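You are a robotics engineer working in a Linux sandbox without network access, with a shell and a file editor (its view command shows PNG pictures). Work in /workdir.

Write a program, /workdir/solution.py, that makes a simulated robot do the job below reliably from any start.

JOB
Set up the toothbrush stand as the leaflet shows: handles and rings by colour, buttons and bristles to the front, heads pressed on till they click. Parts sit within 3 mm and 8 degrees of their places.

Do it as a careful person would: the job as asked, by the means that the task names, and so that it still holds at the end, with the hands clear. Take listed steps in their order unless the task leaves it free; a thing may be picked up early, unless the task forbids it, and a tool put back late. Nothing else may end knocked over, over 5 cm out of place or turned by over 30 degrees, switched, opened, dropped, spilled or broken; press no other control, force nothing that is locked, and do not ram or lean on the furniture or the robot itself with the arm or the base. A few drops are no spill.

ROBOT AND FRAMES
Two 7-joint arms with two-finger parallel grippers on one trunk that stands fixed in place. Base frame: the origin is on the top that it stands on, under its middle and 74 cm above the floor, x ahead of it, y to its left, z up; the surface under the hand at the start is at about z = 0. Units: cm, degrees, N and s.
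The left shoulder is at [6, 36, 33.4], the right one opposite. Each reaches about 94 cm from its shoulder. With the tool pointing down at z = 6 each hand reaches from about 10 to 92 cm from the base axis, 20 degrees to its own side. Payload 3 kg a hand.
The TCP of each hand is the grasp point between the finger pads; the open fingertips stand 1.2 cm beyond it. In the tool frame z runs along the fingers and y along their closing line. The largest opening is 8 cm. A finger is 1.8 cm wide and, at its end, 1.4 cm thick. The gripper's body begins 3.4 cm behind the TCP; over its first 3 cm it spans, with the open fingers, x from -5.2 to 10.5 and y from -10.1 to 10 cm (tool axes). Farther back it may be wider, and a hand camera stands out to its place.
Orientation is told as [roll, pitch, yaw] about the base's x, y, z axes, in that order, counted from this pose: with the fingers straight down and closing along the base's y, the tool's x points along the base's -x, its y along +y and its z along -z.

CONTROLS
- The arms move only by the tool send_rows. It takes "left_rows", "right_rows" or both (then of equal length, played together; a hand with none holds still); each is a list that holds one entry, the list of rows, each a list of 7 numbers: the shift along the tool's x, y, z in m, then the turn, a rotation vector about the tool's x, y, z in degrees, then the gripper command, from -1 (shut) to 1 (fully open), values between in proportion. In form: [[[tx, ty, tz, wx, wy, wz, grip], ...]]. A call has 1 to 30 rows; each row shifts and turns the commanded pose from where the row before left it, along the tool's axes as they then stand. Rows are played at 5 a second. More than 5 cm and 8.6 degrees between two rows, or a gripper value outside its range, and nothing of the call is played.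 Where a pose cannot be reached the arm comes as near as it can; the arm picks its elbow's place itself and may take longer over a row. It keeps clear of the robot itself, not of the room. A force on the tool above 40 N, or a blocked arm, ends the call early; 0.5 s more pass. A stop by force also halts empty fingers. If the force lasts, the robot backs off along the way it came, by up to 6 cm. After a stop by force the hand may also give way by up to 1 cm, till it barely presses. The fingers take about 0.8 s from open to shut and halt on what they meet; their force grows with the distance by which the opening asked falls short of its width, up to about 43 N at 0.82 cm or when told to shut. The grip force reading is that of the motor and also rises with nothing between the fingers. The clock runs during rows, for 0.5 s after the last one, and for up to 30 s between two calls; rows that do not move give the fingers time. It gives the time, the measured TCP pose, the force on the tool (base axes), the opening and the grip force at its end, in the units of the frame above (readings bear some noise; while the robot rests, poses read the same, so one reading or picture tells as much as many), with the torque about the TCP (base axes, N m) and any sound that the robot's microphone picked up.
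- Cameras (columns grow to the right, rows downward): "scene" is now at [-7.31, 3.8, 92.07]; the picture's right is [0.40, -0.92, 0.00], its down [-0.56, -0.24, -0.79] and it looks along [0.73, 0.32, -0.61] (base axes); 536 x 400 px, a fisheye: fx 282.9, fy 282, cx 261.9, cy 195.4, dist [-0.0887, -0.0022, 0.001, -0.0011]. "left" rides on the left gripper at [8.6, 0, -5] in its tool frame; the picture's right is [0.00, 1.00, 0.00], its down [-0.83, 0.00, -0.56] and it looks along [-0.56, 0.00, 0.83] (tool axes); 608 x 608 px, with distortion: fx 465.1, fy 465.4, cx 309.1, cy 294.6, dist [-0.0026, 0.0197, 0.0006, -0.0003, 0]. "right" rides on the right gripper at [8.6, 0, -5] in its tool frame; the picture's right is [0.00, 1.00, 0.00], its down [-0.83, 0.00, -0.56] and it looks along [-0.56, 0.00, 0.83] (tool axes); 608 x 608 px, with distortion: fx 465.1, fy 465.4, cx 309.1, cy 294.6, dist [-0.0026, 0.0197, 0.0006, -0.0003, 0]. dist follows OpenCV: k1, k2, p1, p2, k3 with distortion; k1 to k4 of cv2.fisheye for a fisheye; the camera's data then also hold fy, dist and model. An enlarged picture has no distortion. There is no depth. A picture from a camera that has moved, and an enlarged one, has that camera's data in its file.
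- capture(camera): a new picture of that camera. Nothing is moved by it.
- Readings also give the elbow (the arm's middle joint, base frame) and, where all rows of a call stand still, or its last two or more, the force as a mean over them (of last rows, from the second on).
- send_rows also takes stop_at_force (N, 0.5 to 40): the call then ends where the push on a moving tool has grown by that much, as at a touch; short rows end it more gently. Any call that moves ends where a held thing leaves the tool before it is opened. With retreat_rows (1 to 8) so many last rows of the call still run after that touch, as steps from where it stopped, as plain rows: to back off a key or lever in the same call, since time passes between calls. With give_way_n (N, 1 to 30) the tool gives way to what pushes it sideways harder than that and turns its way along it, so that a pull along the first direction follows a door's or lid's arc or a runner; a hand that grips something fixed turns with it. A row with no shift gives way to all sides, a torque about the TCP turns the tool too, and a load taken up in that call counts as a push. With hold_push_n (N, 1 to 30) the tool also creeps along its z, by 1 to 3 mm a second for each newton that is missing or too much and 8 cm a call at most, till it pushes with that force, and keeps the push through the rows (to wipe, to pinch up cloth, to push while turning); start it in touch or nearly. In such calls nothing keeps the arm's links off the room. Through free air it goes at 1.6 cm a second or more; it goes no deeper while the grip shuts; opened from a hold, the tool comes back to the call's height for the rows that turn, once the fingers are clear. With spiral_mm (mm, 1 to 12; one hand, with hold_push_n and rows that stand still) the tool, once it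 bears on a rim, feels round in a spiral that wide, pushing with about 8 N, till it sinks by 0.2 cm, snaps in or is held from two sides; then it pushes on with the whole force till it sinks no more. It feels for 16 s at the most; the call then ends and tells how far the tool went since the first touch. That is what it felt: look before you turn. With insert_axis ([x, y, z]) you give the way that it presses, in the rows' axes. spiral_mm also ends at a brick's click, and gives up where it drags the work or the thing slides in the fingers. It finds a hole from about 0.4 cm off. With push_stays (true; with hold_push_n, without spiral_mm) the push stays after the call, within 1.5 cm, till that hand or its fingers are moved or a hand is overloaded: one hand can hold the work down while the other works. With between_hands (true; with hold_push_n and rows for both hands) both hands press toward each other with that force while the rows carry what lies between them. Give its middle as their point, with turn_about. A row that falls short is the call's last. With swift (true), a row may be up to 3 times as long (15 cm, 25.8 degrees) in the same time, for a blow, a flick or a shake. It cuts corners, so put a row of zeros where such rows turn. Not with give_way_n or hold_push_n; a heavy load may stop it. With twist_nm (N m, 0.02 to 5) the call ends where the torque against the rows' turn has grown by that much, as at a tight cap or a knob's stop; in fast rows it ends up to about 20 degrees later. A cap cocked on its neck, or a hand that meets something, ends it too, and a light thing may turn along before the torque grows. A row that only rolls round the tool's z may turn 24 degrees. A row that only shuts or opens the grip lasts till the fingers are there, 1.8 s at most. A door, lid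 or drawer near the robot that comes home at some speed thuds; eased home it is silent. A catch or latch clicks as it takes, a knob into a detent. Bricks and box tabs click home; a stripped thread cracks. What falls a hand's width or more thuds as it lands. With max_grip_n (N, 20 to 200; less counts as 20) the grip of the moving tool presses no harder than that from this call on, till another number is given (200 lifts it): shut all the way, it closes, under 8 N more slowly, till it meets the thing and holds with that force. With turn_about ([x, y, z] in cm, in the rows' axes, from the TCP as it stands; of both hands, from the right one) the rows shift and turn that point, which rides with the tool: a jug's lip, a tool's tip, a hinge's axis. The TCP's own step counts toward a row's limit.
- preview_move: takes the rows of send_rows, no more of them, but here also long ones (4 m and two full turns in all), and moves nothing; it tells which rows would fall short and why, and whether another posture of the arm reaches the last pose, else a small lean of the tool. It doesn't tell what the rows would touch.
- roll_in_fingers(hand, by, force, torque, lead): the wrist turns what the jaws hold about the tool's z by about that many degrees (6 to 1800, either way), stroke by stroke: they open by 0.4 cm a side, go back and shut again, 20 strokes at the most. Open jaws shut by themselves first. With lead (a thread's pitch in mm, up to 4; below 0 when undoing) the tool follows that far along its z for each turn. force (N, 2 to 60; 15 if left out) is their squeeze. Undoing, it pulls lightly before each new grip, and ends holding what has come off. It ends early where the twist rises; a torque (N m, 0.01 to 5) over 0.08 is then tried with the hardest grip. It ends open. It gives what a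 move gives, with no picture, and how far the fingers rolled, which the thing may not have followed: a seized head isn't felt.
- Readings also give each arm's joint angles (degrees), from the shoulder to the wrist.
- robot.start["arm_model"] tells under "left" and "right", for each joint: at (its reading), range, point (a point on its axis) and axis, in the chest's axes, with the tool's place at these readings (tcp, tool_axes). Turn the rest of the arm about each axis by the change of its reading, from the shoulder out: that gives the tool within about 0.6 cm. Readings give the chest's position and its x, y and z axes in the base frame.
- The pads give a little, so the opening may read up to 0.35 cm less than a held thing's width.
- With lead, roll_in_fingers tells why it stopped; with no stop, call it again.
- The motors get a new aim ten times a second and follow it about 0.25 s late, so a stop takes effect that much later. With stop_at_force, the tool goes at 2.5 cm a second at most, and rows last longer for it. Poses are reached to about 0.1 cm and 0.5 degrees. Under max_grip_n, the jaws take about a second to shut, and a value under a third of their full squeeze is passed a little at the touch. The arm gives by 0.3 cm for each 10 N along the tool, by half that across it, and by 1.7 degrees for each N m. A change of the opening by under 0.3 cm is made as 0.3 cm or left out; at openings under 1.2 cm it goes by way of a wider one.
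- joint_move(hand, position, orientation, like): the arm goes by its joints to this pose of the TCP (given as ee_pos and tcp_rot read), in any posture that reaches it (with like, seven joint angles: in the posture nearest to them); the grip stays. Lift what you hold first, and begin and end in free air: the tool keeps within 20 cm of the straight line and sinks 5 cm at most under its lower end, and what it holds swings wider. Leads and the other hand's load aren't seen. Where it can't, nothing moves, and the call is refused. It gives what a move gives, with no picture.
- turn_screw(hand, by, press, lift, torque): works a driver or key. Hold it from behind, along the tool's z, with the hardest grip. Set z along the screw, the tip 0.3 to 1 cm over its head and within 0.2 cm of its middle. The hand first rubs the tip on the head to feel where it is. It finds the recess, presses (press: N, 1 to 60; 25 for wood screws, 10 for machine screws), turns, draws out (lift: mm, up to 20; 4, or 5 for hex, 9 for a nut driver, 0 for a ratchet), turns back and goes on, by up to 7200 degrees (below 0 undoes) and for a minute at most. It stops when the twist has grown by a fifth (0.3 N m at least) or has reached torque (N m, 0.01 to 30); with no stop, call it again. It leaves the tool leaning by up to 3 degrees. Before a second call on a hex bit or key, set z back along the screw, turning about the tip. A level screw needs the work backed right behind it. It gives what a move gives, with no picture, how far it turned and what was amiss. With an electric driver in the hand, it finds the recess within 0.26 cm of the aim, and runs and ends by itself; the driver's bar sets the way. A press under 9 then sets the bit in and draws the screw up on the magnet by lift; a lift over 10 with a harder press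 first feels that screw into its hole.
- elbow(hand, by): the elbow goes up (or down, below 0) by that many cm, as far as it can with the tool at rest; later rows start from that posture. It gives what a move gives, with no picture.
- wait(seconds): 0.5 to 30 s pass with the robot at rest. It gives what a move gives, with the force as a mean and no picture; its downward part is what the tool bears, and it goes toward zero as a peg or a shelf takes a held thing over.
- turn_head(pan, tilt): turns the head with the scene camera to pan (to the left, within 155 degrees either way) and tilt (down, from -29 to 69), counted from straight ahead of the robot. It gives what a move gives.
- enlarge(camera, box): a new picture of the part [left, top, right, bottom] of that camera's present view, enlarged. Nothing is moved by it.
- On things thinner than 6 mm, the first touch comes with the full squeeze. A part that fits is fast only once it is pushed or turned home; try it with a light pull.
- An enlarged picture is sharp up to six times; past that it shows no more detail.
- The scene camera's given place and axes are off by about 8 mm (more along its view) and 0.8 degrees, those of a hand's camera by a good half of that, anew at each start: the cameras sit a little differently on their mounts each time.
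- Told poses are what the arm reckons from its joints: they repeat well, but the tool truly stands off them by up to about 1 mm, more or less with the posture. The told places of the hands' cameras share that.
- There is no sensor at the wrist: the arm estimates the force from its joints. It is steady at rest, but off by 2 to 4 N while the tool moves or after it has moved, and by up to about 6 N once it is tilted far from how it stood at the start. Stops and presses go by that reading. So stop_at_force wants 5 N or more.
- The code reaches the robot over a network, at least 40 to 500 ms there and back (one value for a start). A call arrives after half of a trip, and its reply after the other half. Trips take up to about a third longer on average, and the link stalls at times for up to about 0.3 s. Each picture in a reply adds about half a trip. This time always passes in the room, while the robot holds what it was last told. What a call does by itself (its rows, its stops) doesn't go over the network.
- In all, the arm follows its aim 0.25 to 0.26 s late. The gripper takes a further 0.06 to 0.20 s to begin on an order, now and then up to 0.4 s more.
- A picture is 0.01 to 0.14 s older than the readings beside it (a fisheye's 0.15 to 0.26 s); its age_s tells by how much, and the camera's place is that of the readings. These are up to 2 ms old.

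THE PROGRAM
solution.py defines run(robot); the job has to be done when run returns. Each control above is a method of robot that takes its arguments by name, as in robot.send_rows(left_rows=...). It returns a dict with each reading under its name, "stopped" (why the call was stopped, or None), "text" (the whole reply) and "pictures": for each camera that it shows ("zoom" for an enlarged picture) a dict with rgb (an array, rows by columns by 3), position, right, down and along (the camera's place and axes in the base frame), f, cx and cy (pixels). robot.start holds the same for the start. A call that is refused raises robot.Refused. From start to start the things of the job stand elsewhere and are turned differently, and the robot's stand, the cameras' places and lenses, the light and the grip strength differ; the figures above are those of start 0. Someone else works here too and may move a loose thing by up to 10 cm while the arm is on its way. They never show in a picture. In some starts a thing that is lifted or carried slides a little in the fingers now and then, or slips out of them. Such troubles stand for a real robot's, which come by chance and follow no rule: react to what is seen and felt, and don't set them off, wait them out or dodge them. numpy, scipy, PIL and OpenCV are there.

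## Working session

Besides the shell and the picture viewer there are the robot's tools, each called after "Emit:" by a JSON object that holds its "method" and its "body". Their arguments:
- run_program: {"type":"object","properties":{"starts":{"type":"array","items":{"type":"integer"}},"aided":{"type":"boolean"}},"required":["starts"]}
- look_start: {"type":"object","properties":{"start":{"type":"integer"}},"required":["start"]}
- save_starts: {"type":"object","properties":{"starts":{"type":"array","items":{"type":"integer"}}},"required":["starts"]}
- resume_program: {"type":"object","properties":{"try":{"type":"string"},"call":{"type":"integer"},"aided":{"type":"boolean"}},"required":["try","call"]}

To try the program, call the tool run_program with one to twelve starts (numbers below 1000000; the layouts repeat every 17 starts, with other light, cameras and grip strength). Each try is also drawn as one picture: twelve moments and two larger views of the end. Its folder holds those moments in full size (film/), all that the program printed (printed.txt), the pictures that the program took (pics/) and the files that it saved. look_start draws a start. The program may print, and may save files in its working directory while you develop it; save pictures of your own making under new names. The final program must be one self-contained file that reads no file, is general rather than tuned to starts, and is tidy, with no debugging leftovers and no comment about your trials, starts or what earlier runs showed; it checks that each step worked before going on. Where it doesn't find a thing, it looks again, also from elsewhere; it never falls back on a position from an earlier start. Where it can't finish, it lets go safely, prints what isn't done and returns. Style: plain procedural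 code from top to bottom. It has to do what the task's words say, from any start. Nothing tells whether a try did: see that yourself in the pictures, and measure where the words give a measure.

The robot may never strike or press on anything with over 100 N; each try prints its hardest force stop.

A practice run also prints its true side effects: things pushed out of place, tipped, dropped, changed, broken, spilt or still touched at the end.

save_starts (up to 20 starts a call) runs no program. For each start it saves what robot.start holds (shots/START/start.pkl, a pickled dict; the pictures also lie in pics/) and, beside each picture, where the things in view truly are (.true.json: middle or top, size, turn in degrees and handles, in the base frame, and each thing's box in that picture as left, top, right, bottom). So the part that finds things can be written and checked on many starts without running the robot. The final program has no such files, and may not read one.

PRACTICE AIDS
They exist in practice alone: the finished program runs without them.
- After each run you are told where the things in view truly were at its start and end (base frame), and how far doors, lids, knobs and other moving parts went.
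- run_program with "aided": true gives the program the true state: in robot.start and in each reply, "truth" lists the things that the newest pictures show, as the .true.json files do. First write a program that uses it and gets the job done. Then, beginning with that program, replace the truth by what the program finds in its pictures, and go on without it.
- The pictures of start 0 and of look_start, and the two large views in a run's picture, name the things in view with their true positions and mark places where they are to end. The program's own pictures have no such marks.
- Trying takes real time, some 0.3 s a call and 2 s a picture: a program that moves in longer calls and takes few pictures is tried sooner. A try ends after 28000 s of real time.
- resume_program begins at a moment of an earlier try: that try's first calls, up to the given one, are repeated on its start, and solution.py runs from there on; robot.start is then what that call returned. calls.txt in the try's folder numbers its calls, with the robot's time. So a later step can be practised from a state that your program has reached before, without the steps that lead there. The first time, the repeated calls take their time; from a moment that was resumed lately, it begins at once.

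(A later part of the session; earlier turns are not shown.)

```bash
cd /workdir && cat src/c_vision.py src/d_find.py
```

```text
# ------------------------------------------------------------------ pictures

def make_view(picture, mount=None, balance=1.0, tool=None, opening=8.0):
    """A picture without distortion, with its edge directions; the fingers are masked out."""
    lens = np.array([[picture['f'], 0, picture['cx']], [0, picture.get('fy', picture['f']), picture['cy']], [0, 0, 1]])
    rgb = np.asarray(picture['rgb'], np.float32)
    size = rgb.shape[1::-1]
    if 'dist' in picture:
        maps = cv2.initUndistortRectifyMap(lens, np.array(picture['dist'], float), None, lens, size, cv2.CV_32FC1)
        rgb = np.clip(cv2.remap(rgb, *maps, cv2.INTER_CUBIC, borderMode=cv2.BORDER_REPLICATE), 0, 255)
    told = np.eye(4)
    told[:3] = np.array([picture[key] for key in ('right', 'down', 'along', 'position')], float).T
    tone = cv2.GaussianBlur(rgb, (0, 0), 0.8) + 25
    view = dict(lens=lens, told=told, camera=told if mount is None else told @ mount, tone=tone, tints={},
                hsv=cv2.cvtColor(cv2.GaussianBlur(rgb, (0, 0), 1.2) * np.float32(balance) / 255, cv2.COLOR_RGB2HSV))
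    clear = np.zeros(rgb.shape[:2], np.float32)
    clear[5:-5, 5:-5] = 1
    if tool is not None:
        for side in (-1, 1):
            corners = [(x, side * (opening / 2 + y), z) for x in (-1.0, 1.0)
                       for y, z in ((-0.08, 1.35), (1.6, 1.35), (-0.08, -0.7), (3.2, -1.8), (1.0, -3.4), (3.2, -3.4))]
            cv2.fillConvexPoly(clear, cv2.convexHull(project(view, carry(tool, corners)).astype(np.int32)), 0)
    flow, noise = edge_flow(np.log(tone), clear, 0.004)
    return dict(view, flow=flow, noise=noise, free=clear)


def edge_flow(image, clear, faintest):
    """For each pixel: its edge's direction at twice the angle, sized by how distinct it is, and whether it counts."""
    dx, dy = (np.atleast_3d(cv2.Sobel(image, cv2.CV_32F, *order, scale=1 / 8)) for order in ((1, 0), (0, 1)))
    xx, yy, xy = (cv2.GaussianBlur(product.sum(2), (0, 0), 0.8) for product in (dx * dx, dy * dy, dx * dy))
    noise = float(np.sqrt(np.percentile(xx + yy, 35)))
    scale = clear / (xx + yy + (3 * noise) ** 2 + faintest ** 2)
    return np.dstack([(xx - yy) * scale, 2 * xy * scale, clear]), noise


def project(view, points):
    local = (points - view['camera'][:3, 3]) @ view['camera'][:3, :3]
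    return pixels(view, local)


def pixels(view, local):
    lens = view['lens']
    return local[..., :2] / np.maximum(local[..., 2:], 0.5) * lens.diagonal()[:2] + lens[:2, 2]


def sample(image, places):
    """The picture's values at a 2-D array of pixel places; zero outside of it."""
    if not places.size:
        return np.zeros(places.shape[:2] + image.shape[2:], np.float32)
    return cv2.remap(image, np.clip(places, -9, 3000).astype(np.float32), None, cv2.INTER_LINEAR)


def blueness(view):
    """How much bluer each pale pixel is than what is round it; clear plastic has about 1."""
    blue = cv2.GaussianBlur(np.log((view['tone'][..., 2] - 15) / (view['tone'][..., 0] - 15)), (0, 0), 2)
    blue = np.clip(128 + 200 * blue, 0, 255)
    reach = int(np.clip(2100 / view['camera'][2, 3], 65, 127))
    return (blue - cv2.medianBlur(blue.astype(np.uint8), 2 * reach + 1)) / 12


def tint(view, colour):
    """How well each pixel has this colour, from 0 to 1."""
    if colour not in view['tints']:
        hsv = view['hsv']
        if colour == 'clear':
            match = np.clip(1.5 * blueness(view) - 0.4, 0, 1) * (hsv[..., 1] < 0.3)
        else:
            hue, tolerance, saturation = HUES[colour]
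            match = (np.clip((tolerance - abs(wrap(hsv[..., 0] - hue))) / 6 + 0.5, 0, 1)
                     * np.clip((hsv[..., 1] - saturation) / 0.12 + 0.5, 0, 1))
        view['tints'][colour] = match * view['flow'][..., 2]
    return view['tints'][colour]


def flow_for(view, model):
    """The view's edges. For a model of clear plastic, whose outline is faint, the edges of blueness are added."""
    if 'clear' not in model['colours']:
        return view['flow']
    if 'blue flow' not in view:
        view['blue flow'] = view['flow'].copy()
        view['blue flow'][..., :2] += edge_flow(np.clip(blueness(view), -0.3, 1.5), view['free'], 0.05)[0][..., :2]
        view['blue flow'][..., :2] *= 0.6
    return view['blue flow']


# ------------------------------------------------------------------ what a model looks like

def hidden(model, pose, points, eye):
    """Which of the points the model hides from the eye."""
    result = np.zeros(len(points), bool)
    if model['box'] is not None:
        into = inverse(pose @ frame(UP * model['box'][2]))
        start, ray = carry(into, points), carry(into, eye) - carry(into, points) + 1e-9
        ends = np.stack([(side * (model['box'] - 0.15) - start) / ray for side in (-1, 1)])
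        result |= np.maximum(ends.min(0).max(1), 0) < ends.max(0).min(1)
    for body in model['bodies']:
        into = inverse(pose @ body['pose'])
        start, ray = carry(into, points), carry(into, eye) - carry(into, points) + 1e-9
        heights, radii = body['solid'].T
        square = (ray[:, :2] ** 2).sum(1)
        nearest = -(start[:, :2] * ray[:, :2]).sum(1) / square
        half = np.sqrt(np.maximum(nearest ** 2 - ((start[:, :2] ** 2).sum(1) - radii.max() ** 2) / square, 0))
        ends = (np.array([[heights[0] + 0.03], [heights[-1] - 0.06]]) - start[:, 2]) / ray[:, 2]
        first = np.maximum(np.maximum(nearest - half, ends.min(0)), 0)
        last = np.minimum(np.minimum(nearest + half, ends.max(0)), 1)
        steps = first[:, None] + (last - first)[:, None] * np.linspace(0.04, 0.96, 10)
        along = start[:, None] + steps[..., None] * ray[:, None]
        inside = length(along[..., :2]) < np.interp(along[..., 2], heights, radii) - 0.05
        result |= (last > first) & inside.any(1)
    return result


def outline(model, eye):
    """Points and tangents of the model's outline, in its own frame, as seen from the eye."""
    rows = [model['edges']]
    for body in model['bodies']:
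        x, y, z = carry(inverse(body['pose']), eye)
        height, radius, slope = body['sides'].T
        cosine = (radius + slope * (z - height)) / max(np.hypot(x, y), 1e-6)
        height, radius, slope, cosine = (values[abs(cosine) < 0.95] for values in (height, radius, slope, cosine))
        for side in (-1, 1):
            angle = np.arctan2(y, x) + side * np.arccos(cosine)
            outward = np.c_[np.cos(angle), np.sin(angle), 0 * angle]
            rows.append(placed(body['pose'], np.c_[outward * radius[:, None] + UP * height[:, None],
                                                   outward * slope[:, None] + UP]))
    if model['box'] is not None:
        rounding = 0.3
        core, middle = model['box'] - rounding, UP * model['box'][2]
        for along in np.eye(3):
            first, second = np.roll(along, 1), np.roll(along, 2)
            for a, b in ((1, 1), (-1, 1), (-1, -1), (1, -1)):
                corner = middle + core * (a * first + b * second)
                normal = unit(np.cross(along, eye - corner))
                normal *= np.sign(normal @ (a * first + b * second))
                if min(a * normal @ first, b * normal @ second) >= 0:
                    rows.append(line(*(corner + rounding * normal + end * core * along for end in (-1, 1))))
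    return np.vstack(rows)


def in_sight(points, eye, solids):
    """Which of the points none of the solids (model and pose) hides from the eye."""
    seen, rays = np.ones(len(points), bool), unit(points - eye)
    for model, pose in solids:
        centres = carry(pose, model['discs'][:, :3]) - eye
        if ((centres ** 2).sum(1) - (rays @ centres.T) ** 2 < model['discs'][:, 3] ** 2 + 1).any():
            seen &= ~hidden(model, pose, points, eye)
    return seen


def visible_edges(view, model, pose, others=()):
    """The model's edge points that the view shows, and the edges' normals in the picture."""
    eye = view['camera'][:3, 3]
    rows = outline(model, carry(inverse(pose), eye))
    points, tangents = carry(pose, rows[:, :3]), rows[:, 3:] @ pose[:3, :3].T
    seen = in_sight(points, eye, [(model, pose), *others])
    seen &= abs((unit(points - eye) * unit(tangents)).sum(1)) < 0.97
    points, tangents = points[seen], tangents[seen]
    along = unit(project(view, points + 0.01 * tangents) - project(view, points))
    return points, np.c_[-along[:, 1], along[:, 0]]


def visible_patches(view, model, pose, others=()):
    eye = view['camera'][:3, 3]
    points, normals = carry(pose, model['patches'][:, :3]), model['patches'][:, 3:] @ pose[:3, :3].T
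    seen = ((unit(eye - points) * normals).sum(1) > 0.25) & in_sight(points, eye, [(model, pose), *others])
    return points[seen], model['colours'][seen]


# ------------------------------------------------------------------ finding models in pictures

def changes_of(deltas, pivot):
    """Rigid motions from rows of a shift and a rotation vector, both in the pivot's frame."""
    motions = np.tile(np.eye(4), (len(deltas), 1, 1))
    motions[:, :3, :3] = Rotation.from_rotvec(deltas[:, 3:], degrees=True).as_matrix()
    motions[:, :3, 3] = deltas[:, :3]
    return pivot @ motions @ inverse(pivot)


def evidence(views, model, pose, changes, others=(), stride=1):
    """For each change of the pose: how well the edges agree, and how well the colours do."""
    edge, edges, colour, colours = np.zeros((4, len(changes)))
    for view in views:
        into = (inverse(view['camera']) @ changes).astype(np.float32)

        def places(points):
            return pixels(view, points.astype(np.float32) @ into[:, :3, :3].transpose(0, 2, 1) + into[:, None, :3, 3])

        points, normals = (rows[::stride] for rows in visible_edges(view, model, pose, others))
        flow = sample(flow_for(view, model), places(points))
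        edge += flow[..., 0] @ (normals[:, 0] ** 2 - normals[:, 1] ** 2) + flow[..., 1] @ (2 * normals.prod(1))
        edges += flow[..., 2].sum(1)
        points, names = (rows[::stride] for rows in visible_patches(view, model, pose, others))
        for name in set(names):
            where = places(points[names == name])
            colour += sample(tint(view, name), where).sum(1)
            colours += sample(view['flow'], where)[..., 2].sum(1)
    return edge / np.maximum(edges + 12 / stride, 55 / stride), (colour + 0.5) / (colours + 0.5)


def rate(views, model, pose, changes=np.eye(4)[None], others=(), stride=1):
    edge, colour = evidence(views, model, pose, changes, others, stride)
    return edge * np.clip(colour / 0.5, 0.1, 1)


def climb(views, model, pose, spread, pivot=None, others=(), rounds=5, doubt=0.0):
    """Improves a pose by ever smaller random changes within the spread (shift and turn); doubt holds it back."""
    random, best = np.random.default_rng(0), np.zeros(6)
    pivot = frame(pose[:3, 3]) if pivot is None else pivot
    for scale in 0.6 ** np.arange(rounds):
        shares = best + random.uniform(-scale, scale, (400, 6)) * (np.arange(400) > 0)[:, None] * (np.array(spread) > 0.03)
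        changes = changes_of(shares * spread, pivot)
        ratings = rate(views, model, changes[0] @ pose, changes @ inverse(changes[0]), others, stride=2)
        best = shares[np.argmax(ratings - doubt * (shares ** 2).sum(1))]
    return changes_of(best[None] * spread, pivot)[0] @ pose


def difference(pose, expected, pivot):
    """The shift and the turn, in the pivot's frame, that take the expected pose to this one."""
    offset = inverse(pivot) @ pose @ inverse(expected) @ pivot
    return np.r_[offset[:3, 3], rotation_of(offset)]


def nearest_edges(view, places, normals, reach):
    """Distances along the normals to the picture's edges, and where there is one."""
    steps = np.arange(-reach - 1, reach + 1.01, 0.5)
    across = places[:, None] + steps[:, None] * normals[:, None]
    profile = sum(sample(view['tone'], across + k * normals[:, None, ::-1] * (1, -1)) for k in (-1.5, 0, 1.5))
    profile /= profile.mean(1, keepdims=True) + 1
    slope, steps = length(profile[:, 2:] - profile[:, :-2]), steps[1:-1]
    peaks = (slope[:, 1:-1] >= slope[:, :-2]) & (slope[:, 1:-1] > slope[:, 2:])
    merit = peaks * np.sqrt(slope[:, 1:-1]) * np.exp(-0.7 * (steps[1:-1] / reach) ** 2)
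    best, rows = merit.argmax(1) + 1, np.arange(len(places))
    before, peak, after = (slope[rows, best + k] for k in (-1, 0, 1))
    found = (merit.max(1) > 0) & (peak > 1.5 * view['noise'])
    found &= sample(view['flow'], across[:, [0, -1]])[..., 2].min(1) > 0.99
    return steps[best] + 0.25 * (before - after) / np.minimum(before - 2 * peak + after, -1e-6), found


def fit(views, model, pose, expected, sigma, pivot=None, others=()):
    """Fits the model's edges to the pictures. The pose is expected within sigma (shift and turn)."""
    pivot = frame(expected[:3, 3]) if pivot is None else pivot
    delta = difference(pose, expected, pivot)
    for reach in (4, 3, 2, 1.5):
        changes = changes_of(delta + np.r_[np.zeros((1, 6)), np.eye(6) * 0.01], pivot)
        pose = changes[0] @ expected
        slopes, gaps = [np.zeros((0, 6))], [np.zeros(0)]
        for view in views:
            points, normals = visible_edges(view, model, pose, others)
            if len(points):
                places = np.array([project(view, carry(change @ inverse(changes[0]), points)) for change in changes])
                distance, found = nearest_edges(view, places[0], normals, reach)
                slopes.append((((places[1:] - places[0]) * normals).sum(2).T / 0.01)[found])
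                gaps.append(distance[found])
        slopes, gaps, step = np.vstack(slopes), np.concatenate(gaps), np.zeros(6)
        for _ in range(6):
            weighted = slopes.T * 0.5 / (1 + ((gaps - slopes @ step) / (0.35 * reach)) ** 2)
            step = np.linalg.solve(weighted @ slopes + np.diag(1 / np.square(sigma)),
                                   weighted @ gaps - delta / np.square(sigma))
        delta = delta + step
    return changes_of(delta[None], pivot)[0] @ expected


def shifts_of(offsets):
    changes = np.tile(np.eye(4), (len(offsets), 1, 1))
    changes[:, :offsets.shape[1], 3] = offsets
    return changes


def pixel_size(view, point):
    return length(view['camera'][:3, 3] - point) / view['lens'][0, 0]


def find_stand(view, near, half):
    """The stand's pose within half of a point, from the rims of its round sockets, and its rating."""
    step = 2.0 * pixel_size(view, near)
    axis, margin = span(half + 13, step), int(13 / step)
    offsets = shifts_of(grid(axis, axis))
    slack = np.ones((2 * int(0.4 / step) + 1,) * 2, np.uint8)
    maps = []
    for name, (centre, z, inner, outer) in SOCKETS.items():
        if name != 'floss':
            rim = shape(z, outer, edges=[circle(z, inner)[::2], circle(z, outer)[1::2]])
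            found = np.concatenate([rate([view], rim, frame(near), part) for part in np.array_split(offsets, 8)])
            maps.append((centre, cv2.dilate(found.reshape(len(axis), -1).astype(np.float32), slack)))
    best, count = (-1, None), len(axis) - 2 * margin
    for yaw in range(0, 360, 2):
        total = 0
        for centre, found in maps:
            row, column = margin + np.round(carry(frame(turn=UP * yaw), (*centre, 0))[:2] / step).astype(int)
            total = total + found[row:row + count, column:column + count]
        total = cv2.blur(total, (3, 3))
        row, column = np.unravel_index(total.argmax(), total.shape)
        if total.max() > best[0]:
            best = total.max(), frame(near + (axis[margin + row], axis[margin + column], 0), UP * yaw)
    poses = []
    for height in span(1.2, 0.6):
        ray = view['camera'][:3, 3] - best[1][:3, 3]
        pose = climb([view], SHAPES['stand'], moved(best[1], ray / ray[2] * height), (0.4, 0.4, 0.3, 0, 0, 1.5))
        poses.append(fit([view], SHAPES['stand'], pose, pose, (1, 1, 1, 1, 1, 2)))
    ratings = [rate([view], SHAPES['stand'], pose)[0] for pose in poses]
    return poses[int(np.argmax(ratings))], max(ratings)


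def calibrate(views, poses):
    """The camera's true place on its mount, and the stand's pose, from the stand's pose in each view."""
    corners = np.array([(*centre, z) for centre, z, _, _ in SOCKETS.values()])
    seen = [project(view, carry(pose, corners)) for view, pose in zip(views, poses)]
    shown = [sample(view['flow'], places[None])[0, :, 2] for view, places in zip(views, seen)]

    def misses(values):
        mount, stand = frame(values[:3], values[3:6]), frame(values[6:9], UP * values[9])
        return np.concatenate([((pixels(view, carry(inverse(view['told'] @ mount) @ stand, corners)) - places)
                                * weight[:, None]).ravel() for view, places, weight in zip(views, seen, shown)])

    start = np.r_[np.zeros(6), poses[0][:3, 3], heading(poses[0][:3, 0])]
    values = least_squares(lambda v: np.r_[misses(v), v[:6] * 2], start, loss='soft_l1').x
    return frame(values[:3], values[3:6]), frame(values[6:9], UP * values[9]), float(np.std(misses(values)))


def sweep(views, model, attitudes, middles, half=2.0):
    """The best pose in each square round the middles, for each attitude: a list of (rating, pose), best first."""
    found = []
    rough = shifts_of(grid(span(half, 0.5), span(half, 0.5)))
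    for middle in middles:
        useful = showing(views, model, moved(attitudes[0], middle))
        if not useful:
            continue
        step = 2.2 * min(pixel_size(view, middle) for view in useful)
        for attitude in attitudes:
            pose = moved(attitude, middle)
            changes = shifts_of(grid(span(half, step), span(half, step)))
            if len(model['colours']):
                coloured = rough[evidence(useful, model, pose, rough, stride=3)[1] > 0.3, :2, 3]
                if not len(coloured):
                    continue
                changes = changes[(abs(changes[:, None, :2, 3] - coloured).max(2) < 0.5).any(1)]
            ratings = rate(useful, model, pose, changes, stride=3)
            found.append((ratings.max(), changes[ratings.argmax()] @ pose))
    return sorted(found, key=lambda entry: -entry[0])


def shows(view, point, margin=0):
    column, row = project(view, np.asarray(point, float))
    height, width = view['flow'].shape[:2]
    return margin < column < width - margin and margin < row < height - margin


def showing(views, model, pose):
    """The views that show all of the thing from nearby."""
    ends = carry(pose, [(0, 0, 0), (0, 0, model['height'])])
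    return [view for view in views
            if all(shows(view, end, 12) for end in ends) and length(view['camera'][:2, 3] - ends[0, :2]) < 42]


def white_balance(views, stand):
    """The gains that give the stand's plate its usual tint."""
    points = carry(stand, grid([-0.1], (-8, -2, 2.5, 8.5), [0]))
    colours = np.vstack([sample(view['tone'], project(view, points)[None])[0] - 25 for view in views])
    plate = np.median(colours[colours.min(1) > 0], axis=0)
    return PLATE_TINT * plate.mean() / plate


def locate(views, model, expected, tight, loose, pivot=None, others=(), doubt=0.01):
    """The model's pose and rating: within the tight spread of the expected pose, unless the loose one fits better."""
    pivot, results = frame(expected[:3, 3]) if pivot is None else pivot, []
    for spread, rounds in ((np.array(tight), 4), (np.array(loose), 7)):
        pose = climb(views, model, expected, 2 * spread, pivot, others, rounds, 4 * doubt)
        pose = fit(views, model, pose, expected, spread, pivot, others)
        results.append((pose, rate(views, model, pose, others=others)[0]))
    margin = 0.05 + doubt * ((difference(pose, expected, pivot) / loose) ** 2).sum()
    return results[int(results[1][1] > results[0][1] + margin)]


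def find_button(views, colour, pose, others):
    """How far a handle is turned from the pose: to where its white marks show, else to a side that is unseen."""
    angles = span(177, 3)
    normals = np.array([direction(angle) for angle in angles])
    points = carry(pose, [1.38 * normals + z * UP for z in (10.6, 9.1, 7.95, 6.5)])
    score = -abs(angles) / 1000
    for view in views:
        eye, places = view['camera'][:3, 3], project(view, points)
        seen = (in_sight(points.reshape(-1, 3), eye, others).reshape(4, -1) * sample(view['flow'], places)[..., 2]).min(0)
        seen *= np.clip((normals @ unit(carry(inverse(pose), eye) * (1, 1, 0)) - 0.4) / 0.25, 0, 1)
        hue, saturation = view['hsv'][..., 0], view['hsv'][..., 1]
        above, button, between, stripe = sample(saturation * np.cos(np.radians(hue - HUES[colour][0])), places)
        paler = np.clip((np.minimum(above, between) - button) / 0.2, 0, 1) + np.clip((between - stripe) / 0.3, 0, 1)
        score += sum(np.roll(seen * (paler - 0.7), shift) for shift in range(-3, 4)) / 7
    return angles[score.argmax()]


def lettering(views, pose):
    """How much busier the floss case looks where its name is printed than at that height from its other end."""
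    total = 0
    for view in views:
        squarely = unit(carry(inverse(pose), view['camera'][:3, 3]))[0]
        bands = [grid([0.8 * np.sign(squarely)], span(1.4, 0.1), z + span(0.3, 0.1)) for z in (3.3, 1.2)]
        name, blank = length(sample(view['flow'], project(view, carry(pose, bands)))[..., :2]).mean(1)
        total += (name - blank) * (abs(squarely) > 0.3) / len(views)
    return total


def find_bristles(views, pose, others):
    """How far a head is turned from the pose."""
    coarse, fine = span(165, 15), span(6, 3)
    changes = changes_of(np.outer(fine, (0, 0, 0, 0, 0, 1)), pose)
    ratings = np.concatenate([rate(views, BRISTLES, pose @ frame(turn=UP * angle), changes, others) for angle in coarse])
    angles = grid(coarse, fine).sum(1)
    return angles[np.argmax(ratings - 0.1 * np.minimum(abs(angles) / 20, 1))]
```

```bash
cd /workdir && cat src/e_arms.py
```

```text
# ------------------------------------------------------------------ the arms

HANDS = {'left': 1, 'right': -1}
FLIP = frame(turn=(180, 0, 0))
WRIST_MIDDLE = -45
ARM_GIVE = 0.035  # cm for each N along the tool


def tool_pose(job, hand):
    turn = Rotation.from_euler('xyz', job['reading'][hand + '_tcp_rot'], degrees=True).as_rotvec(degrees=True)
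    return frame(job['reading'][hand + '_ee_pos'], turn) @ frame(turn=(0, 180, 0))


def opening_of(job, hand):
    return job['reading'][hand + '_grip_width']


def attitude(side, tilt=0.0, origin=(0, 0, 0)):
    """The tool pointing down, its camera toward the heading side and lowered by tilt."""
    return frame(origin, UP * side) @ frame(turn=(0, tilt, 0)) @ FLIP


def shoulder(hand):
    return np.array([6.0, 36.0 * HANDS[hand], 0.0])


def bearing(hand, point):
    """The heading of a point from the hand's shoulder."""
    return heading(point - shoulder(hand))


def range_of(hand, point):
    """The level distance of a point from the hand's shoulder."""
    return length((point - shoulder(hand))[:2])


def wrist_angle(hand, pose):
    """The last joint's rough angle at this pose of the tool."""
    side = heading((pose[0, 0] - pose[1, 1], pose[1, 0] + pose[0, 1]))
    return wrap(HANDS[hand] * (side - 180 - bearing(hand, pose[:3, 3])) - WRIST_MIDDLE) + WRIST_MIDDLE


def side_at(hand, point, wrist):
    """The side on which the camera is when the hand is over the point with this wrist angle."""
    return bearing(hand, point) + 180 + HANDS[hand] * wrist


def split_turn(hand, pose):
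    """The camera's side, unwound as the wrist has to take it, and the tool's lean."""
    side = side_at(hand, pose[:3, 3], wrist_angle(hand, pose))
    return side, rotation_of(frame(turn=-UP * side) @ pose @ FLIP)


def path(hand, start, end, step, turn=8.0):
    """Poses on the way from start to end, which bends round the shoulder and turns as the wrist can."""
    first, last = (np.r_[bearing(hand, pose[:3, 3]), range_of(hand, pose[:3, 3]), pose[2, 3], side, lean]
                   for pose in (start, end) for side, lean in [split_turn(hand, pose)])
    change = last - first
    way = length([np.radians(change[0]) * max(first[1], last[1]), *change[1:3]])
    count = max(way / step, (abs(change[3]) + length(change[4:])) / turn)
    return [frame(shoulder(hand) + radius * direction(angle) + z * UP, UP * side) @ frame(turn=lean) @ FLIP
            for angle, radius, z, side, *lean in np.linspace(first, last, int(count) + 2)[1:]]


def rows_along(start, poses, opening):
    steps = [inverse(before) @ after for before, after in zip([start] + poses, poses)]
    grip = float(np.clip(opening / 4 - 1, -1, 1))
    return [[*(step[:3, 3] / 100).tolist(), *rotation_of(step).tolist(), grip] for step in steps]


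def play(job, hand, poses, **options):
    """Leads the hand through the poses. Gives None, or why it did not get there."""
    for first in range(0, len(poses), 30):
        stretch = poses[first:first + 30]
        rows = rows_along(job['aim'][hand], stretch, job['opening'][hand])
        job['reading'] = job['robot'].send_rows(**{hand + '_rows': [rows]}, **options)
        job['heard'] += str(job['reading'].get('heard', ''))
        job['aim'][hand] = stretch[-1]
        stopped = job['reading']['stopped']
        if not stopped and 'hold_push_n' not in options and not is_near(tool_pose(job, hand), stretch[-1], 0.8, 4):
            job['reading'] = job['robot'].wait(seconds=0.5)
            stopped = None if is_near(tool_pose(job, hand), stretch[-1], 0.8, 4) else 'the arm fell short'
        if stopped:
            job['aim'][hand] = tool_pose(job, hand)
            return stopped
    return None


def move(job, hand, target, step=4.0, **options):
    """Moves the tool straight to the target and lets it settle. Gives None, or why it was stopped."""
    return play(job, hand, path(hand, job['aim'][hand], target, step) + [target], **options)


def move_exactly(job, hand, target, step=4.0):
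    """As move, in free air, and again from where the tool truly is if it ends beside the target."""
    for _ in range(3):
        stopped = move(job, hand, target, step)
        if stopped or is_near(tool_pose(job, hand), target, 0.13, 0.7):
            return stopped
        job['aim'][hand] = tool_pose(job, hand)
    return None if is_near(tool_pose(job, hand), target, 0.4, 2) else 'the pose was not reached'


def set_fingers(job, hand, opening):
    job['opening'][hand] = min(opening, 8.0)
    return play(job, hand, [job['aim'][hand]] * 3)


def look(job, hand):
    picture = job['robot'].capture(camera=hand)['pictures'][hand]
    return make_view(picture, job['mount'].get(hand), job['balance'].get(hand, 1.0),
                     tool_pose(job, hand), opening_of(job, hand))


def posture(job, hand, pose):
    """The joints' angles, places and axes at this pose of the tool, with the elbow up; None near a joint's limit."""
    model, reading = job['robot'].start['arm_model'][hand], job['reading']
    chest, tool = frame(reading['chest position']), frame(model['tcp'])
    chest[:3, :3], tool[:3, :3] = np.transpose(reading['chest axes']), np.transpose(model['tool_axes'])
    joints = np.array(model['at'])
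    joints[0] -= HANDS[hand] * (bearing(hand, pose[:3, 3]) - bearing(hand, tool[:3, 3]))
    joints[6] = wrist_angle(hand, pose)
    for _ in range(40):
        chain, points, axes = chest, [], []
        for point, axis, angle in zip(np.array(model['point']), np.array(model['axis']), joints - model['at']):
            points.append(carry(chain, point))
            axes.append(chain[:3, :3] @ axis)
            chain = chain @ frame(point, axis * angle) @ frame(-point)
        now = chain @ tool
        miss = np.r_[pose[:3, 3] - now[:3, 3], 30 * np.radians(rotation_of(pose @ inverse(now)))]
        if length(miss) < 0.2:
            low, high = np.transpose(model['range'])
            room = np.minimum(joints - low, high - joints)
            return (joints, points, axes) if (room > (10, 10, 10, 7, 10, 10, 22)).all() else None
        slopes = np.c_[np.cross(axes, now[:3, 3] - points), 30 * np.array(axes)].T
        step = np.linalg.solve(slopes.T @ slopes + np.diag((9, 9, 900, 9, 9, 9, 9)), slopes.T @ miss)
        joints += np.degrees(step) * min(1, 0.3 / abs(step).max())
    return None


def is_easy(job, hand, stations):
    """Whether the arm can take these poses well within its joints' limits, with its wrist and forearm clear of things.

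    The forearm bulges inward at the wrist, and swings about the tool when the arm moves its elbow.
    """
    columns = obstacles(job)
    for pose in stations:
        arm = posture(job, hand, pose) if abs(wrist_angle(hand, pose) - WRIST_MIDDLE) < 143 else None
        if arm is None:
            return False
        wrist, axes = arm[1][5], arm[2][4:6]
        forearm = wrist + HANDS[hand] * grid((0, 8, 16), (0, -4, -8)) @ axes
        swings = changes_of(np.outer((-30, 0, 30), (0, 0, 0, 0, 0, 1)), pose)
        if min(distance_to(columns, carry(swing, forearm)) for swing in swings) < 6:
            return False
        if lean_of(pose @ FLIP) > 37 and needed_rise(job, wrist[None], columns, 8) > 0:
            return False
    return True


def straighten(job, hand):
    """Brings the elbow back up if it has wandered round the shoulder, from where the joints soon meet their limits."""
    if abs(job['reading'][hand + '_joint angles'][2]) < 50:
        return
    lift(job, hand)
    place = job['aim'][hand][:3, 3]
    pose = attitude(side_at(hand, place, WRIST_MIDDLE), 0, place)
    arm = posture(job, hand, pose)
    if arm is not None and not move(job, hand, pose):
        try:
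            job['reading'] = job['robot'].joint_move(hand=hand, position=job['reading'][hand + '_ee_pos'],
                                                     orientation=job['reading'][hand + '_tcp_rot'], like=arm[0].tolist())
        except job['robot'].Refused:
            job['reading'] = job['robot'].elbow(hand=hand, by=20)
        job['aim'][hand] = tool_pose(job, hand)


def in_reach(job, hand, stations):
    """Whether the robot finds that the hand can go through these poses, with the other hand parked."""
    take_turn(job, hand)
    if job['opening'][hand] > 0:
        straighten(job, hand)
    poses = [job['aim'][hand]]
    for station in stations:
        poses += path(hand, poses[-1], station, 25, 45)
    rows = rows_along(poses[0], poses[1:31], job['opening'][hand])
    return 'short' not in job['robot'].preview_move(**{hand + '_rows': [rows]})['text']


# ------------------------------------------------------------------ keeping clear

def hand_points(opening):
    """Points on the gripper and its camera, in the tool's frame."""
    finger = [(x, opening / 2 + y, z) for x in (-0.9, 0, 0.9)
              for y, z in ((0, 1.25), (0.7, 1.25), (1.4, 1.25), (1.5, -0.4), (2.1, -1.2), (2.7, -2))]
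    return np.vstack([finger, np.multiply(finger, (1, -1, 1)),
                      grid(span(1.9, 0.95), span(10.1, 1.01), [-3.4]),
                      grid((-2.45, 2.45), span(10.1, 1.01), [-5.7]), grid((-3, 3), span(10.1, 1.01), [-8]),
                      grid((-5.2, -4, -2.8), span(1.7, 0.85), (-4.2, -8.2)),
                      grid((7.3, 8.5, 9.7, 11), span(1.7, 0.85), (-4.7, -8.3)),
                      grid((3, 4, 5, 6), span(1.7, 0.85), [-7]),
                      circle(-11, 4.6)[:, :3], circle(-16, 4.6)[:, :3]])


def columns_of(model, pose):
    """Upright columns (x, y, top, radius) that hold the thing."""
    centres, radii = carry(pose, model['discs'][:, :3]), model['discs'][:, 3]
    return np.c_[centres[:, :2], centres[:, 2] + radii * np.sin(np.radians(lean_of(pose))), radii]


def things(job, *left_out):
    """Model and pose of each part whose place is known, except some."""
    return [(part['model'], part['pose']) for part in job['parts']
            if part['pose'] is not None and not any(part is each for each in left_out)]


def solids(job, *left_out):
    """Model and pose of the stand's sockets, the tray's holders and the parts, except some."""
    sockets = [(POSTS[name], job['stand'] @ frame((*SOCKETS[name][0], 0))) for name in SOCKETS]
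    return sockets + job['holders'] + things(job, *left_out)


def obstacles(job, *left_out):
    return np.vstack([columns_of(*each) for each in solids(job, *left_out)])


def floor_level(stand, points):
    """The height of the plate, the tray or the table under the points."""
    local = carry(inverse(stand), points)[..., :2]
    return (stand[2, 3] - PLATE_HEIGHT * (abs(local) > PLATE_HALF).any(-1)
            - TRAY_HEIGHT * (abs(local - TRAY_MIDDLE) > TRAY_HALF).any(-1))


def ground_clearance(job, points):
    return (points[:, 2] - floor_level(job['stand'], points)).min()


def off_tray(job, points):
    """How far the points lie beyond the tray's rim."""
    return (abs(carry(inverse(job['stand']), points)[..., :2] - TRAY_MIDDLE) - TRAY_HALF).max(-1)


def surroundings(job, points):
    """How high unknown things may stand at the points: they rise round the tray and round parts that rolled off it."""
    away = off_tray(job, points)
    for place in job['strays']:
        away = np.minimum(away, length(points[:, :2] - place[:2]) - 10)
    return np.minimum(2.5 * (away - 4), 27)


def distance_to(columns, points):
    beside = np.maximum(length(points[:, None, :2] - columns[:, :2]) - columns[:, 3], 0)
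    return np.hypot(beside, np.maximum(points[:, None, 2] - columns[:, 2], 0)).min()


def clearance(job, points, columns):
    """How far the points keep from the columns, and from whatever may stand round the tray."""
    surround = np.maximum((points[:, 2] - surroundings(job, points)) / 2.7, points[:, 2] - 27)
    return min(distance_to(columns, points), surround.min())


def needed_rise(job, points, columns, margin):
    """How far the points have to rise to pass over everything by the margin."""
    near = length(points[:, None, :2] - columns[:, :2]) < columns[:, 3] + margin
    tops = np.max([(near * columns[:, 2]).max(1), surroundings(job, points), floor_level(job['stand'], points)], axis=0)
    return (tops + margin - points[:, 2]).max()


def travel(job, hand, target, load=None):
    """Goes to the target over everything on the way. A load, a part in the hand, is kept as low as that allows."""
    start, margin, step = job['aim'][hand], 2.5, 3.4
    points = np.vstack([hand_points(opening_of(job, hand)), circle(-17, 10)[:, :3], circle(-17, 15)[:, :3]])
    if load is not None:
        discs = load['model']['discs']
        rims = np.vstack([discs[:, :3] + discs[:, 3:] * direction(angle) for angle in range(0, 360, 45)])
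        points, margin, step = np.vstack([points, carry(load['held'], rims)]), 2.0, 2.2
    columns = obstacles(job, load)
    stations = [start] + path(hand, start, moved(target, UP * (start[2, 3] - target[2, 3])), step)
    rises = np.array([needed_rise(job, carry(pose, points), columns, margin) for pose in stations])
    rises[0] = max(rises[0], 0)
    last = slice(None) if load is None else -1
    rises[last] = np.maximum(rises[last], target[2, 3] - start[2, 3])
    index = np.arange(len(rises))
    rises = (rises - step * abs(index[:, None] - index)).max(1)
    rises = np.minimum(np.maximum.accumulate(rises), np.maximum.accumulate(rises[::-1])[::-1])
    stations = [moved(pose, UP * rise) for pose, rise in zip(stations, rises)]
    return ((rises[0] > 0.05 and move(job, hand, stations[0], 1.4 * step)) or play(job, hand, stations[1:] + stations[-1:])
            or move_exactly(job, hand, target, 1.4 * step))


def lift(job, hand):
    """Lifts the hand above everything."""
    aim = job['aim'][hand]
    if aim[2, 3] < 39:
        move(job, hand, moved(aim, UP * (40 - aim[2, 3])))


def park(job, hand):
    """Lifts the hand and takes it out to its own side."""
    place = np.array([46, 68 * HANDS[hand], 40])
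    if length(job['aim'][hand][:3, 3] - place) > 3:
        lift(job, hand)
        wrist = np.clip(wrist_angle(hand, job['aim'][hand]), WRIST_MIDDLE - 60, WRIST_MIDDLE + 60)
        move(job, hand, attitude(side_at(hand, place, wrist), 0, place))


def take_turn(job, hand):
    """Clears the way for this hand by parking the other."""
    park(job, 'right' if hand == 'left' else 'left')


def viewpoint(point, side, tilt, height):
    """The tool's pose at this height from which its camera, on that side, has the point in full view."""
    camera = carry(attitude(0, tilt, UP * height), (8.6, 0, -5))
    ahead = (camera[2] - point[2]) * np.tan(np.radians(25 + tilt)) - camera[0]
    return attitude(side, tilt, np.r_[point[:2], height] + ahead * direction(side))


def look_at(job, hand, point, side, tilt=0.0, height=26.0):
    """A view of the point from that side, or from as near to it as the arm can go; None if it can't."""
    columns, points = obstacles(job), hand_points(opening_of(job, hand))
    for turn in (0, 20, -20, 40, -40, 60, -60):
        poses = (viewpoint(point, side + turn, tilt, level) for level in np.arange(height, height + 16, 2))
        pose = next((each for each in poses if clearance(job, carry(each, points), columns) > 2.5), None)
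        if pose is not None and is_easy(job, hand, [pose]) and in_reach(job, hand, [pose]):
            return None if travel(job, hand, pose) else look(job, hand)
    return None


def look_from(job, hand, point, sides, height):
    """Views of the point from those of these sides that the arm can get to."""
    views = [look_at(job, hand, point, side, height=height) for side in sides]
    return [view for view in views if view is not None]
```

```bash
cd /workdir && cat src/f_survey.py
```

```text
# ------------------------------------------------------------------ finding the stand and the parts

def front_of(job):
    return heading(job['stand'][:3, 0])


def spot_the_stand(job):
    """The stand's rough pose from the head's camera, which looks over the table till it has it."""
    height, width = job['robot'].start['pictures']['scene']['rgb'].shape[:2]
    box = [width // 2 - 90, height // 2 - 68, width // 2 + 90, height // 2 + 68]
    for x, y in grid((45, 68, 25), (0, 25, -25)):
        job['robot'].turn_head(pan=heading((x, y)), tilt=min(heading((np.hypot(x, y) + 8, 87)), 68))
        view = make_view(job['robot'].enlarge(camera='scene', box=box)['pictures']['zoom'])
        pose, rating = find_stand(view, np.array([x, y, TRAY_HEIGHT + PLATE_HEIGHT]), 22)
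        if rating > 0.5:
            return frame((*pose[:2, 3], TRAY_HEIGHT + PLATE_HEIGHT), UP * heading(pose[:3, 0]))
    return None


def calibrate_hand(job, hand):
    """Looks at the stand from all round, to learn its pose and how the hand's camera truly sits."""
    views, poses = [], []
    for wrist, tilt, height in ((55, 0, 24), (0, -20, 24), (-55, 0, 28), (-110, 22, 24), (-160, 0, 23),
                                (-80, -15, 26), (-20, 15, 27), (-135, 0, 28)):
        middle = job['stand'][:3, 3]
        view = look_at(job, hand, middle, side_at(hand, middle, wrist), tilt, height)
        pose, rating = (None, 0) if view is None else find_stand(view, middle, 3 if views else 6)
        if rating > 0.55:
            views.append(view)
            poses.append(pose)
            job['stand'] = frame(pose[:3, 3], UP * heading(pose[:3, 0]))
        if len(views) == 5:
            break
    if len(views) < 3:
        return False
    mount, stand, _ = calibrate(views, poses)
    for view in views:
        view['camera'] = view['told'] @ mount
    poses = [fit([view], SHAPES['stand'], stand, stand, (0.3, 0.3, 0.3, 0.5, 0.5, 0.5)) for view in views]
    mount, stand, miss = calibrate(views, poses)
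    job['mount'][hand], job['balance'][hand] = mount, white_balance(views, stand)
    job['stand'], job['stands'][hand] = stand.copy(), stand
    return miss < 1.5


def overview(job, hand):
    """Views of the tray's middle and of its end on this hand's side."""
    front, end = front_of(job), HANDS[hand] * np.sign(job['stand'][1, 1])
    return (look_from(job, hand, carry(job['stand'], (TRAY_MIDDLE[0], 0, 0)), [front], 32)
            + look_from(job, hand, carry(job['stand'], (TRAY_MIDDLE[0], 26 * end, 0)), [front, front + 55 * end], 32))


def tiles(job, beyond=0):
    """Middles of 4 cm squares that cover the tray and a border round it."""
    points = grid(span(60 + beyond, 4), span(60 + beyond, 4), [0]) + job['stand'][:3, 3]
    points[:, 2] = floor_level(job['stand'], points)
    return points[off_tray(job, points) < beyond + 1]


def overlaps(model, pose, others, share=0.6):
    """Whether the thing would be inside of one of the others, with their radii taken by this share."""
    centres = carry(pose, model['discs'][:, :3])
    for other, other_pose in others:
        apart = length(centres[:, None] - carry(other_pose, other['discs'][:, :3]))
        if (apart < share * (model['discs'][:, 3:] + other['discs'][:, 3])).any():
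            return True
    return False


def upright(job, pose, hand=None):
    """The pose standing straight on whatever is under it."""
    level = floor_level(job['stands'].get(hand, job['stand']), pose[:3, 3])
    return frame((*pose[:2, 3], level), UP * heading(pose[:3, 0]))


def model_of(part, lean):
    return SHAPES['lying cover'] if part['kind'] == 'cover' and 35 < lean < 145 else part['model']


def presence(job, part, views):
    """The rating of a part right where it is thought to be."""
    return locate(views, model_of(part, lean_of(part['pose'])), part['pose'], (0.1, 0.1, 0.05, 0.3, 0.3, 0.01),
                  (0.2, 0.2, 0.1, 1, 1, 0.01), part['pose'], solids(job, part))[1]


def measure(job, part, views, guess, hand=None):
    """A part's pose near the guess, and its rating."""
    model, others = model_of(part, lean_of(guess)), solids(job, part)
    turn = 6 if part['kind'] == 'floss' else 0.01
    if lean_of(guess) > 3 or guess[2, 3] > upright(job, guess)[2, 3] + 0.3:
        return locate(views, model, guess, (0.15, 0.15, 0.15, 1, 1, turn / 2), (0.4, 0.4, 0.4, 4, 4, turn),
                      guess @ frame(UP * model['height'] / 2), others)
    guess = climb(views, model, upright(job, guess, hand), (0.7, 0.7, 0, 0, 0, 2 * turn), others=others, rounds=4)
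    return locate(views, model, guess, (0.15, 0.15, 0.06, 0.3, 0.3, turn), (0.4, 0.4, 0.2, 4, 4, turn), others=others)


def faces(view, pose):
    """Whether the view shows the front of a thing with this pose."""
    return abs(heading(carry(inverse(pose), view['camera'][:3, 3]))) < 52


def facing(job, part, views, pose):
    """The pose of a handle or a head, turned about its axis to where its front is."""
    if part['kind'] not in ('handle', 'head'):
        return pose
    model, others = part['model'], solids(job, part)
    if part['kind'] == 'handle':
        angle = find_button(views, part['socket'], pose, others)
    else:
        angle = find_bristles(views, pose, others)
    pose = pose @ frame(turn=UP * angle)
    if part['kind'] == 'handle' and not any(faces(view, pose) for view in views):
        return pose
    return fit(views, model, pose, pose, (0.05, 0.05, 0.02, 0.1, 0.1, 4), pose, others)


def is_convincing(part, rating):
    return rating > (0.33 if part['kind'] in ('head', 'cover') else 0.4)


def find_standing(job, views, wanted, middles):
    """Looks for the wanted parts standing near the middles, and notes the poses of those that it finds."""
    while wanted:
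        alike = [part for part in wanted if part['model'] is wanted[0]['model']]
        wanted = [part for part in wanted if part['model'] is not wanted[0]['model']]
        model, turns = alike[0]['model'], range(0, 180, 15) if alike[0]['kind'] == 'floss' else [0]
        rough = sweep(views, model, [frame(turn=UP * (front_of(job) + turn)) for turn in turns], middles)
        rough = [(rating, pose) for rating, pose in rough if not overlaps(model, pose, things(job))][:3 * len(alike) + 3]
        rough = [pose for rating, pose in rough if rating > 0.55 * rough[0][0]]
        measured = sorted((measure(job, alike[0], showing(views, model, pose), pose) for pose in rough),
                          key=lambda each: -each[1])
        for pose, rating in measured:
            if alike and is_convincing(alike[0], rating) and not overlaps(model, pose, things(job)):
                part = alike.pop(0)
                part['pose'] = facing(job, part, showing(views, model, pose), pose)


def carrier_of(job, part):
    """The handle that a ring, a head or a cover goes onto; None for the other parts."""
    if 'seat' not in KINDS[part['kind']]:
        return None
    return next(each for each in job['parts'] if each['kind'] == 'handle' and each['socket'] == part['socket'])


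def placed_under(job, part):
    return [each for each in job['parts'] if each['socket'] == part['socket'] and each['placed']]


def is_due(job, part):
    """Whether all that goes under this part is in its place."""
    stack = [each for each in job['parts'] if each['socket'] == part['socket']]
    return all(each['placed'] for each in takewhile(lambda each: each is not part, stack))


def is_loose(job, part):
    """Whether the part can be taken by itself: it isn't clicked on, and it carries no other."""
    return not part['clicked'] and (not part['placed'] or placed_under(job, part)[-1] is part)


def seat_of(job, part, stand):
    """The part's pose in its place."""
    handle = carrier_of(job, part)
    if handle is None:
        return stand @ frame((*SOCKETS[part['socket']][0], 0))
    seat = handle['pose'] @ frame(UP * KINDS[part['kind']]['seat'])
    return seat @ frame(turn=UP * (front_of(job) - heading(seat[:3, 0])))


def check_seat(job, part, views, seat, least):
    """Looks for the part in or just above its seat. If its rating is over least, notes its pose and if it is home."""
    kind = part['kind']
    turn = 3 if kind == 'floss' else 0.01
    pose, rating = locate(views, part['model'], seat, (0.12, 0.12, 0.06, 0.4, 0.4, turn), (0.3, 0.3, 0.5, 3, 3, turn),
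                          others=solids(job, part))
    if rating > least:
        pose = facing(job, part, views, pose)
        miss = inverse(seat) @ pose
        askew = kind == 'handle' and abs(heading(miss[:3, 0])) > 4
        home = length(miss[:3, 3]) < 0.35 and lean_of(miss) < 5 and not askew
        part.update(pose=pose, placed=part['clicked'] if kind == 'head' else home)


def tumbles(part, lean):
    """The poses about the origin in which a part may have come to rest with this lean."""
    uppers = (0, 90) if part['kind'] == 'floss' else (0,)
    angles = range(0, 360, 5 if lean == 90 else 12) if lean % 180 or part['kind'] == 'floss' else (0,)
    return [frame(turn=UP * angle) @ resting(part['model'], lean, upper) for upper in uppers for angle in angles]


def end_over_end(part, pose):
    return pose @ frame(UP * part['model']['height']) @ FLIP


def unexplained(job, view):
    """The view without the edges of the stand, the tray and the parts whose places are known."""
    known, free = solids(job), view['free'].copy()
    for model, pose in known + [(FITTINGS, job['stand'])]:
        points = visible_edges(view, model, pose, known)[0]
        points = points[carry(inverse(view['camera']), points)[:, 2] > 3]
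        for place in np.clip(project(view, points), -9, 3000).round().astype(int).tolist():
            cv2.circle(free, place, 4, 0, -1)
    return dict({key: value for key, value in view.items() if key != 'blue flow'},
                free=free, flow=view['flow'] * np.dstack([free, free, view['free']]))


def is_possible(job, part, pose):
    """Whether a part can have come to rest so: not in the floor, not in another part, not where it was sought in vain."""
    model = part['model']
    centres, middle = carry(pose, model['discs'][:, :3]), frame(UP * model['height'] / 2)
    depth = centres[:, 2] - model['discs'][:, 3] * np.sin(np.radians(lean_of(pose))) - floor_level(job['stand'], centres)
    return (depth.min() > -0.6 and not overlaps(model, pose, things(job))
            and sum(is_near(pose @ middle, old @ middle, 1, 181) for old in part['mistaken']) < 2)


def find_leaning(job, views, part, middles, lean):
    """The pose and rating of a part with about this lean near the middles: sought in each view, then fitted in all."""
    model, found = model_of(part, lean), []
    middle = frame(UP * model['height'] / 2)
    box = grid(span(3, 0.5), span(3, 0.5), (1, 3, 6))
    for view in views:
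        likely = [place for place in middles if not len(model['colours'])
                  or sample(tint(view, model['colours'][0]), project(view, place + box)[None]).max() > 0.5]
        tried = []
        for _, pose in sweep([view], model, tumbles(part, lean), likely):
            if any(is_near(pose @ middle, other @ middle, 1.2, 16) for other in tried) or overlaps(model, pose, things(job)):
                continue
            tried.append(pose)
            centre = (pose @ middle)[:3, 3]
            ray = unit(view['camera'][:3, 3] - centre)
            pivot = frame(centre, unit(np.cross(UP, ray)) * np.degrees(np.arccos(ray[2])))
            pose = climb(views, model, pose, (0.2, 0.2, 2.0, 14, 14, 3), pivot, solids(job), 8)
            for guess in (pose, end_over_end(part, pose)):
                found.append(measure(job, part, views, facing(job, part, views, guess)))
            if len(tried) == 10:
                break
    best = None, 0
    for pose, rating in found:
        merit = rating - 0.012 * np.clip(off_tray(job, pose[:3, 3]), 0, 7) - 0.03 * (lean_of(pose) > 135)
        if part['kind'] == 'floss':
            merit += 0.25 * lettering(views, pose)
        if merit > best[1] and is_possible(job, part, pose):
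            if rate(views, model, pose, shifts_of(np.outer((-1.5, 1.5), pose[:3, 2])), solids(job)).min() < 0.75 * rating:
                best = pose, merit
    return best


def find_anyhow(job, views, part, middles):
    """Looks for a part near the middles, however it stands or lies, and notes its pose if it finds it."""
    views, pose, rating = [unexplained(job, view) for view in views], None, 0
    for lean in (0, 90, 180, 60, 25):
        if rating < 0.55:
            pose, rating = max((pose, rating), find_leaning(job, views, part, middles, lean), key=lambda each: each[1])
    if is_convincing(part, rating):
        part['pose'] = end_over_end(part, pose) if part['kind'] == 'ring' and lean_of(pose) > 90 else pose


def lose(part, near):
    part.update(pose=None, held=None, placed=False, near=near)


def recheck(job, views):
    """Forgets the places of the parts that these views show to be gone. A part that carries another can't be."""
    for part in job['parts']:
        if part['pose'] is None or not is_loose(job, part):
            continue
        model, pose, others = part['model'], part['pose'], solids(job, part)
        useful = showing(views, model, pose)
        shown = sum(sample(view['flow'], project(view, visible_edges(view, model, pose, others)[0])[None])[..., 2].sum()
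                    for view in useful)
        if shown > (100 if part['kind'] in ('ring', 'floss') else 200):
            if presence(job, part, useful) < (0.15 if len(model['colours']) else 0.25):
                lose(part, pose)


def search(job, part):
    """Looks for a part that isn't where it was: round its last place first, then over the tray and round it."""
    places = [carry(job['stand'], (TRAY_MIDDLE[0], along, 0)) for along in (-27, -9, 9, 27)]
    if part['near'] is not None:
        places = [part['near'][:3, 3]] + sorted(places, key=lambda place: length(place - part['near'][:3, 3]))
    for place in places:
        point = np.r_[place[:2], job['stand'][2, 3]]
        hand = min(HANDS, key=lambda each: abs(range_of(each, point) - 50))
        take_turn(job, hand)
        set_fingers(job, hand, 8)
        views = look_from(job, hand, point, side_at(hand, point, np.array([-140, -45, 45])), 27)
        recheck(job, views)
        if is_due(job, part):
            seat = seat_of(job, part, job['stands'][hand])
            check_seat(job, part, showing(views, part['model'], seat), seat, 0.4)
        middles = tiles(job, 16)
        for each in job['parts']:
            if each['pose'] is None and (each is part or each['near'] is not None):
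                find_anyhow(job, views, each, middles[length(middles - point) < 19])
        job['strays'] += [pose[:3, 3] for _, pose in things(job) if off_tray(job, pose[:3, 3]) > -3]
        if part['pose'] is not None:
            return True
    return False


def survey(job, views):
    """Finds all the parts on the tray; the coloured ones first, as they are the easiest to tell."""
    middles = tiles(job)
    wanted = sorted(job['parts'], key=lambda part: (not len(part['model']['colours']), part['kind'] == 'head'))
    find_standing(job, views, wanted, middles[middles[:, 2] < job['stand'][2, 3] - 0.5])
    for part in job['parts']:
        if part['pose'] is None:
            search(job, part)
        if part['pose'] is not None and part['kind'] in HOLDERS:
            job['holders'].append((post(*HOLDERS[part['kind']]), upright(job, part['pose'])))
```

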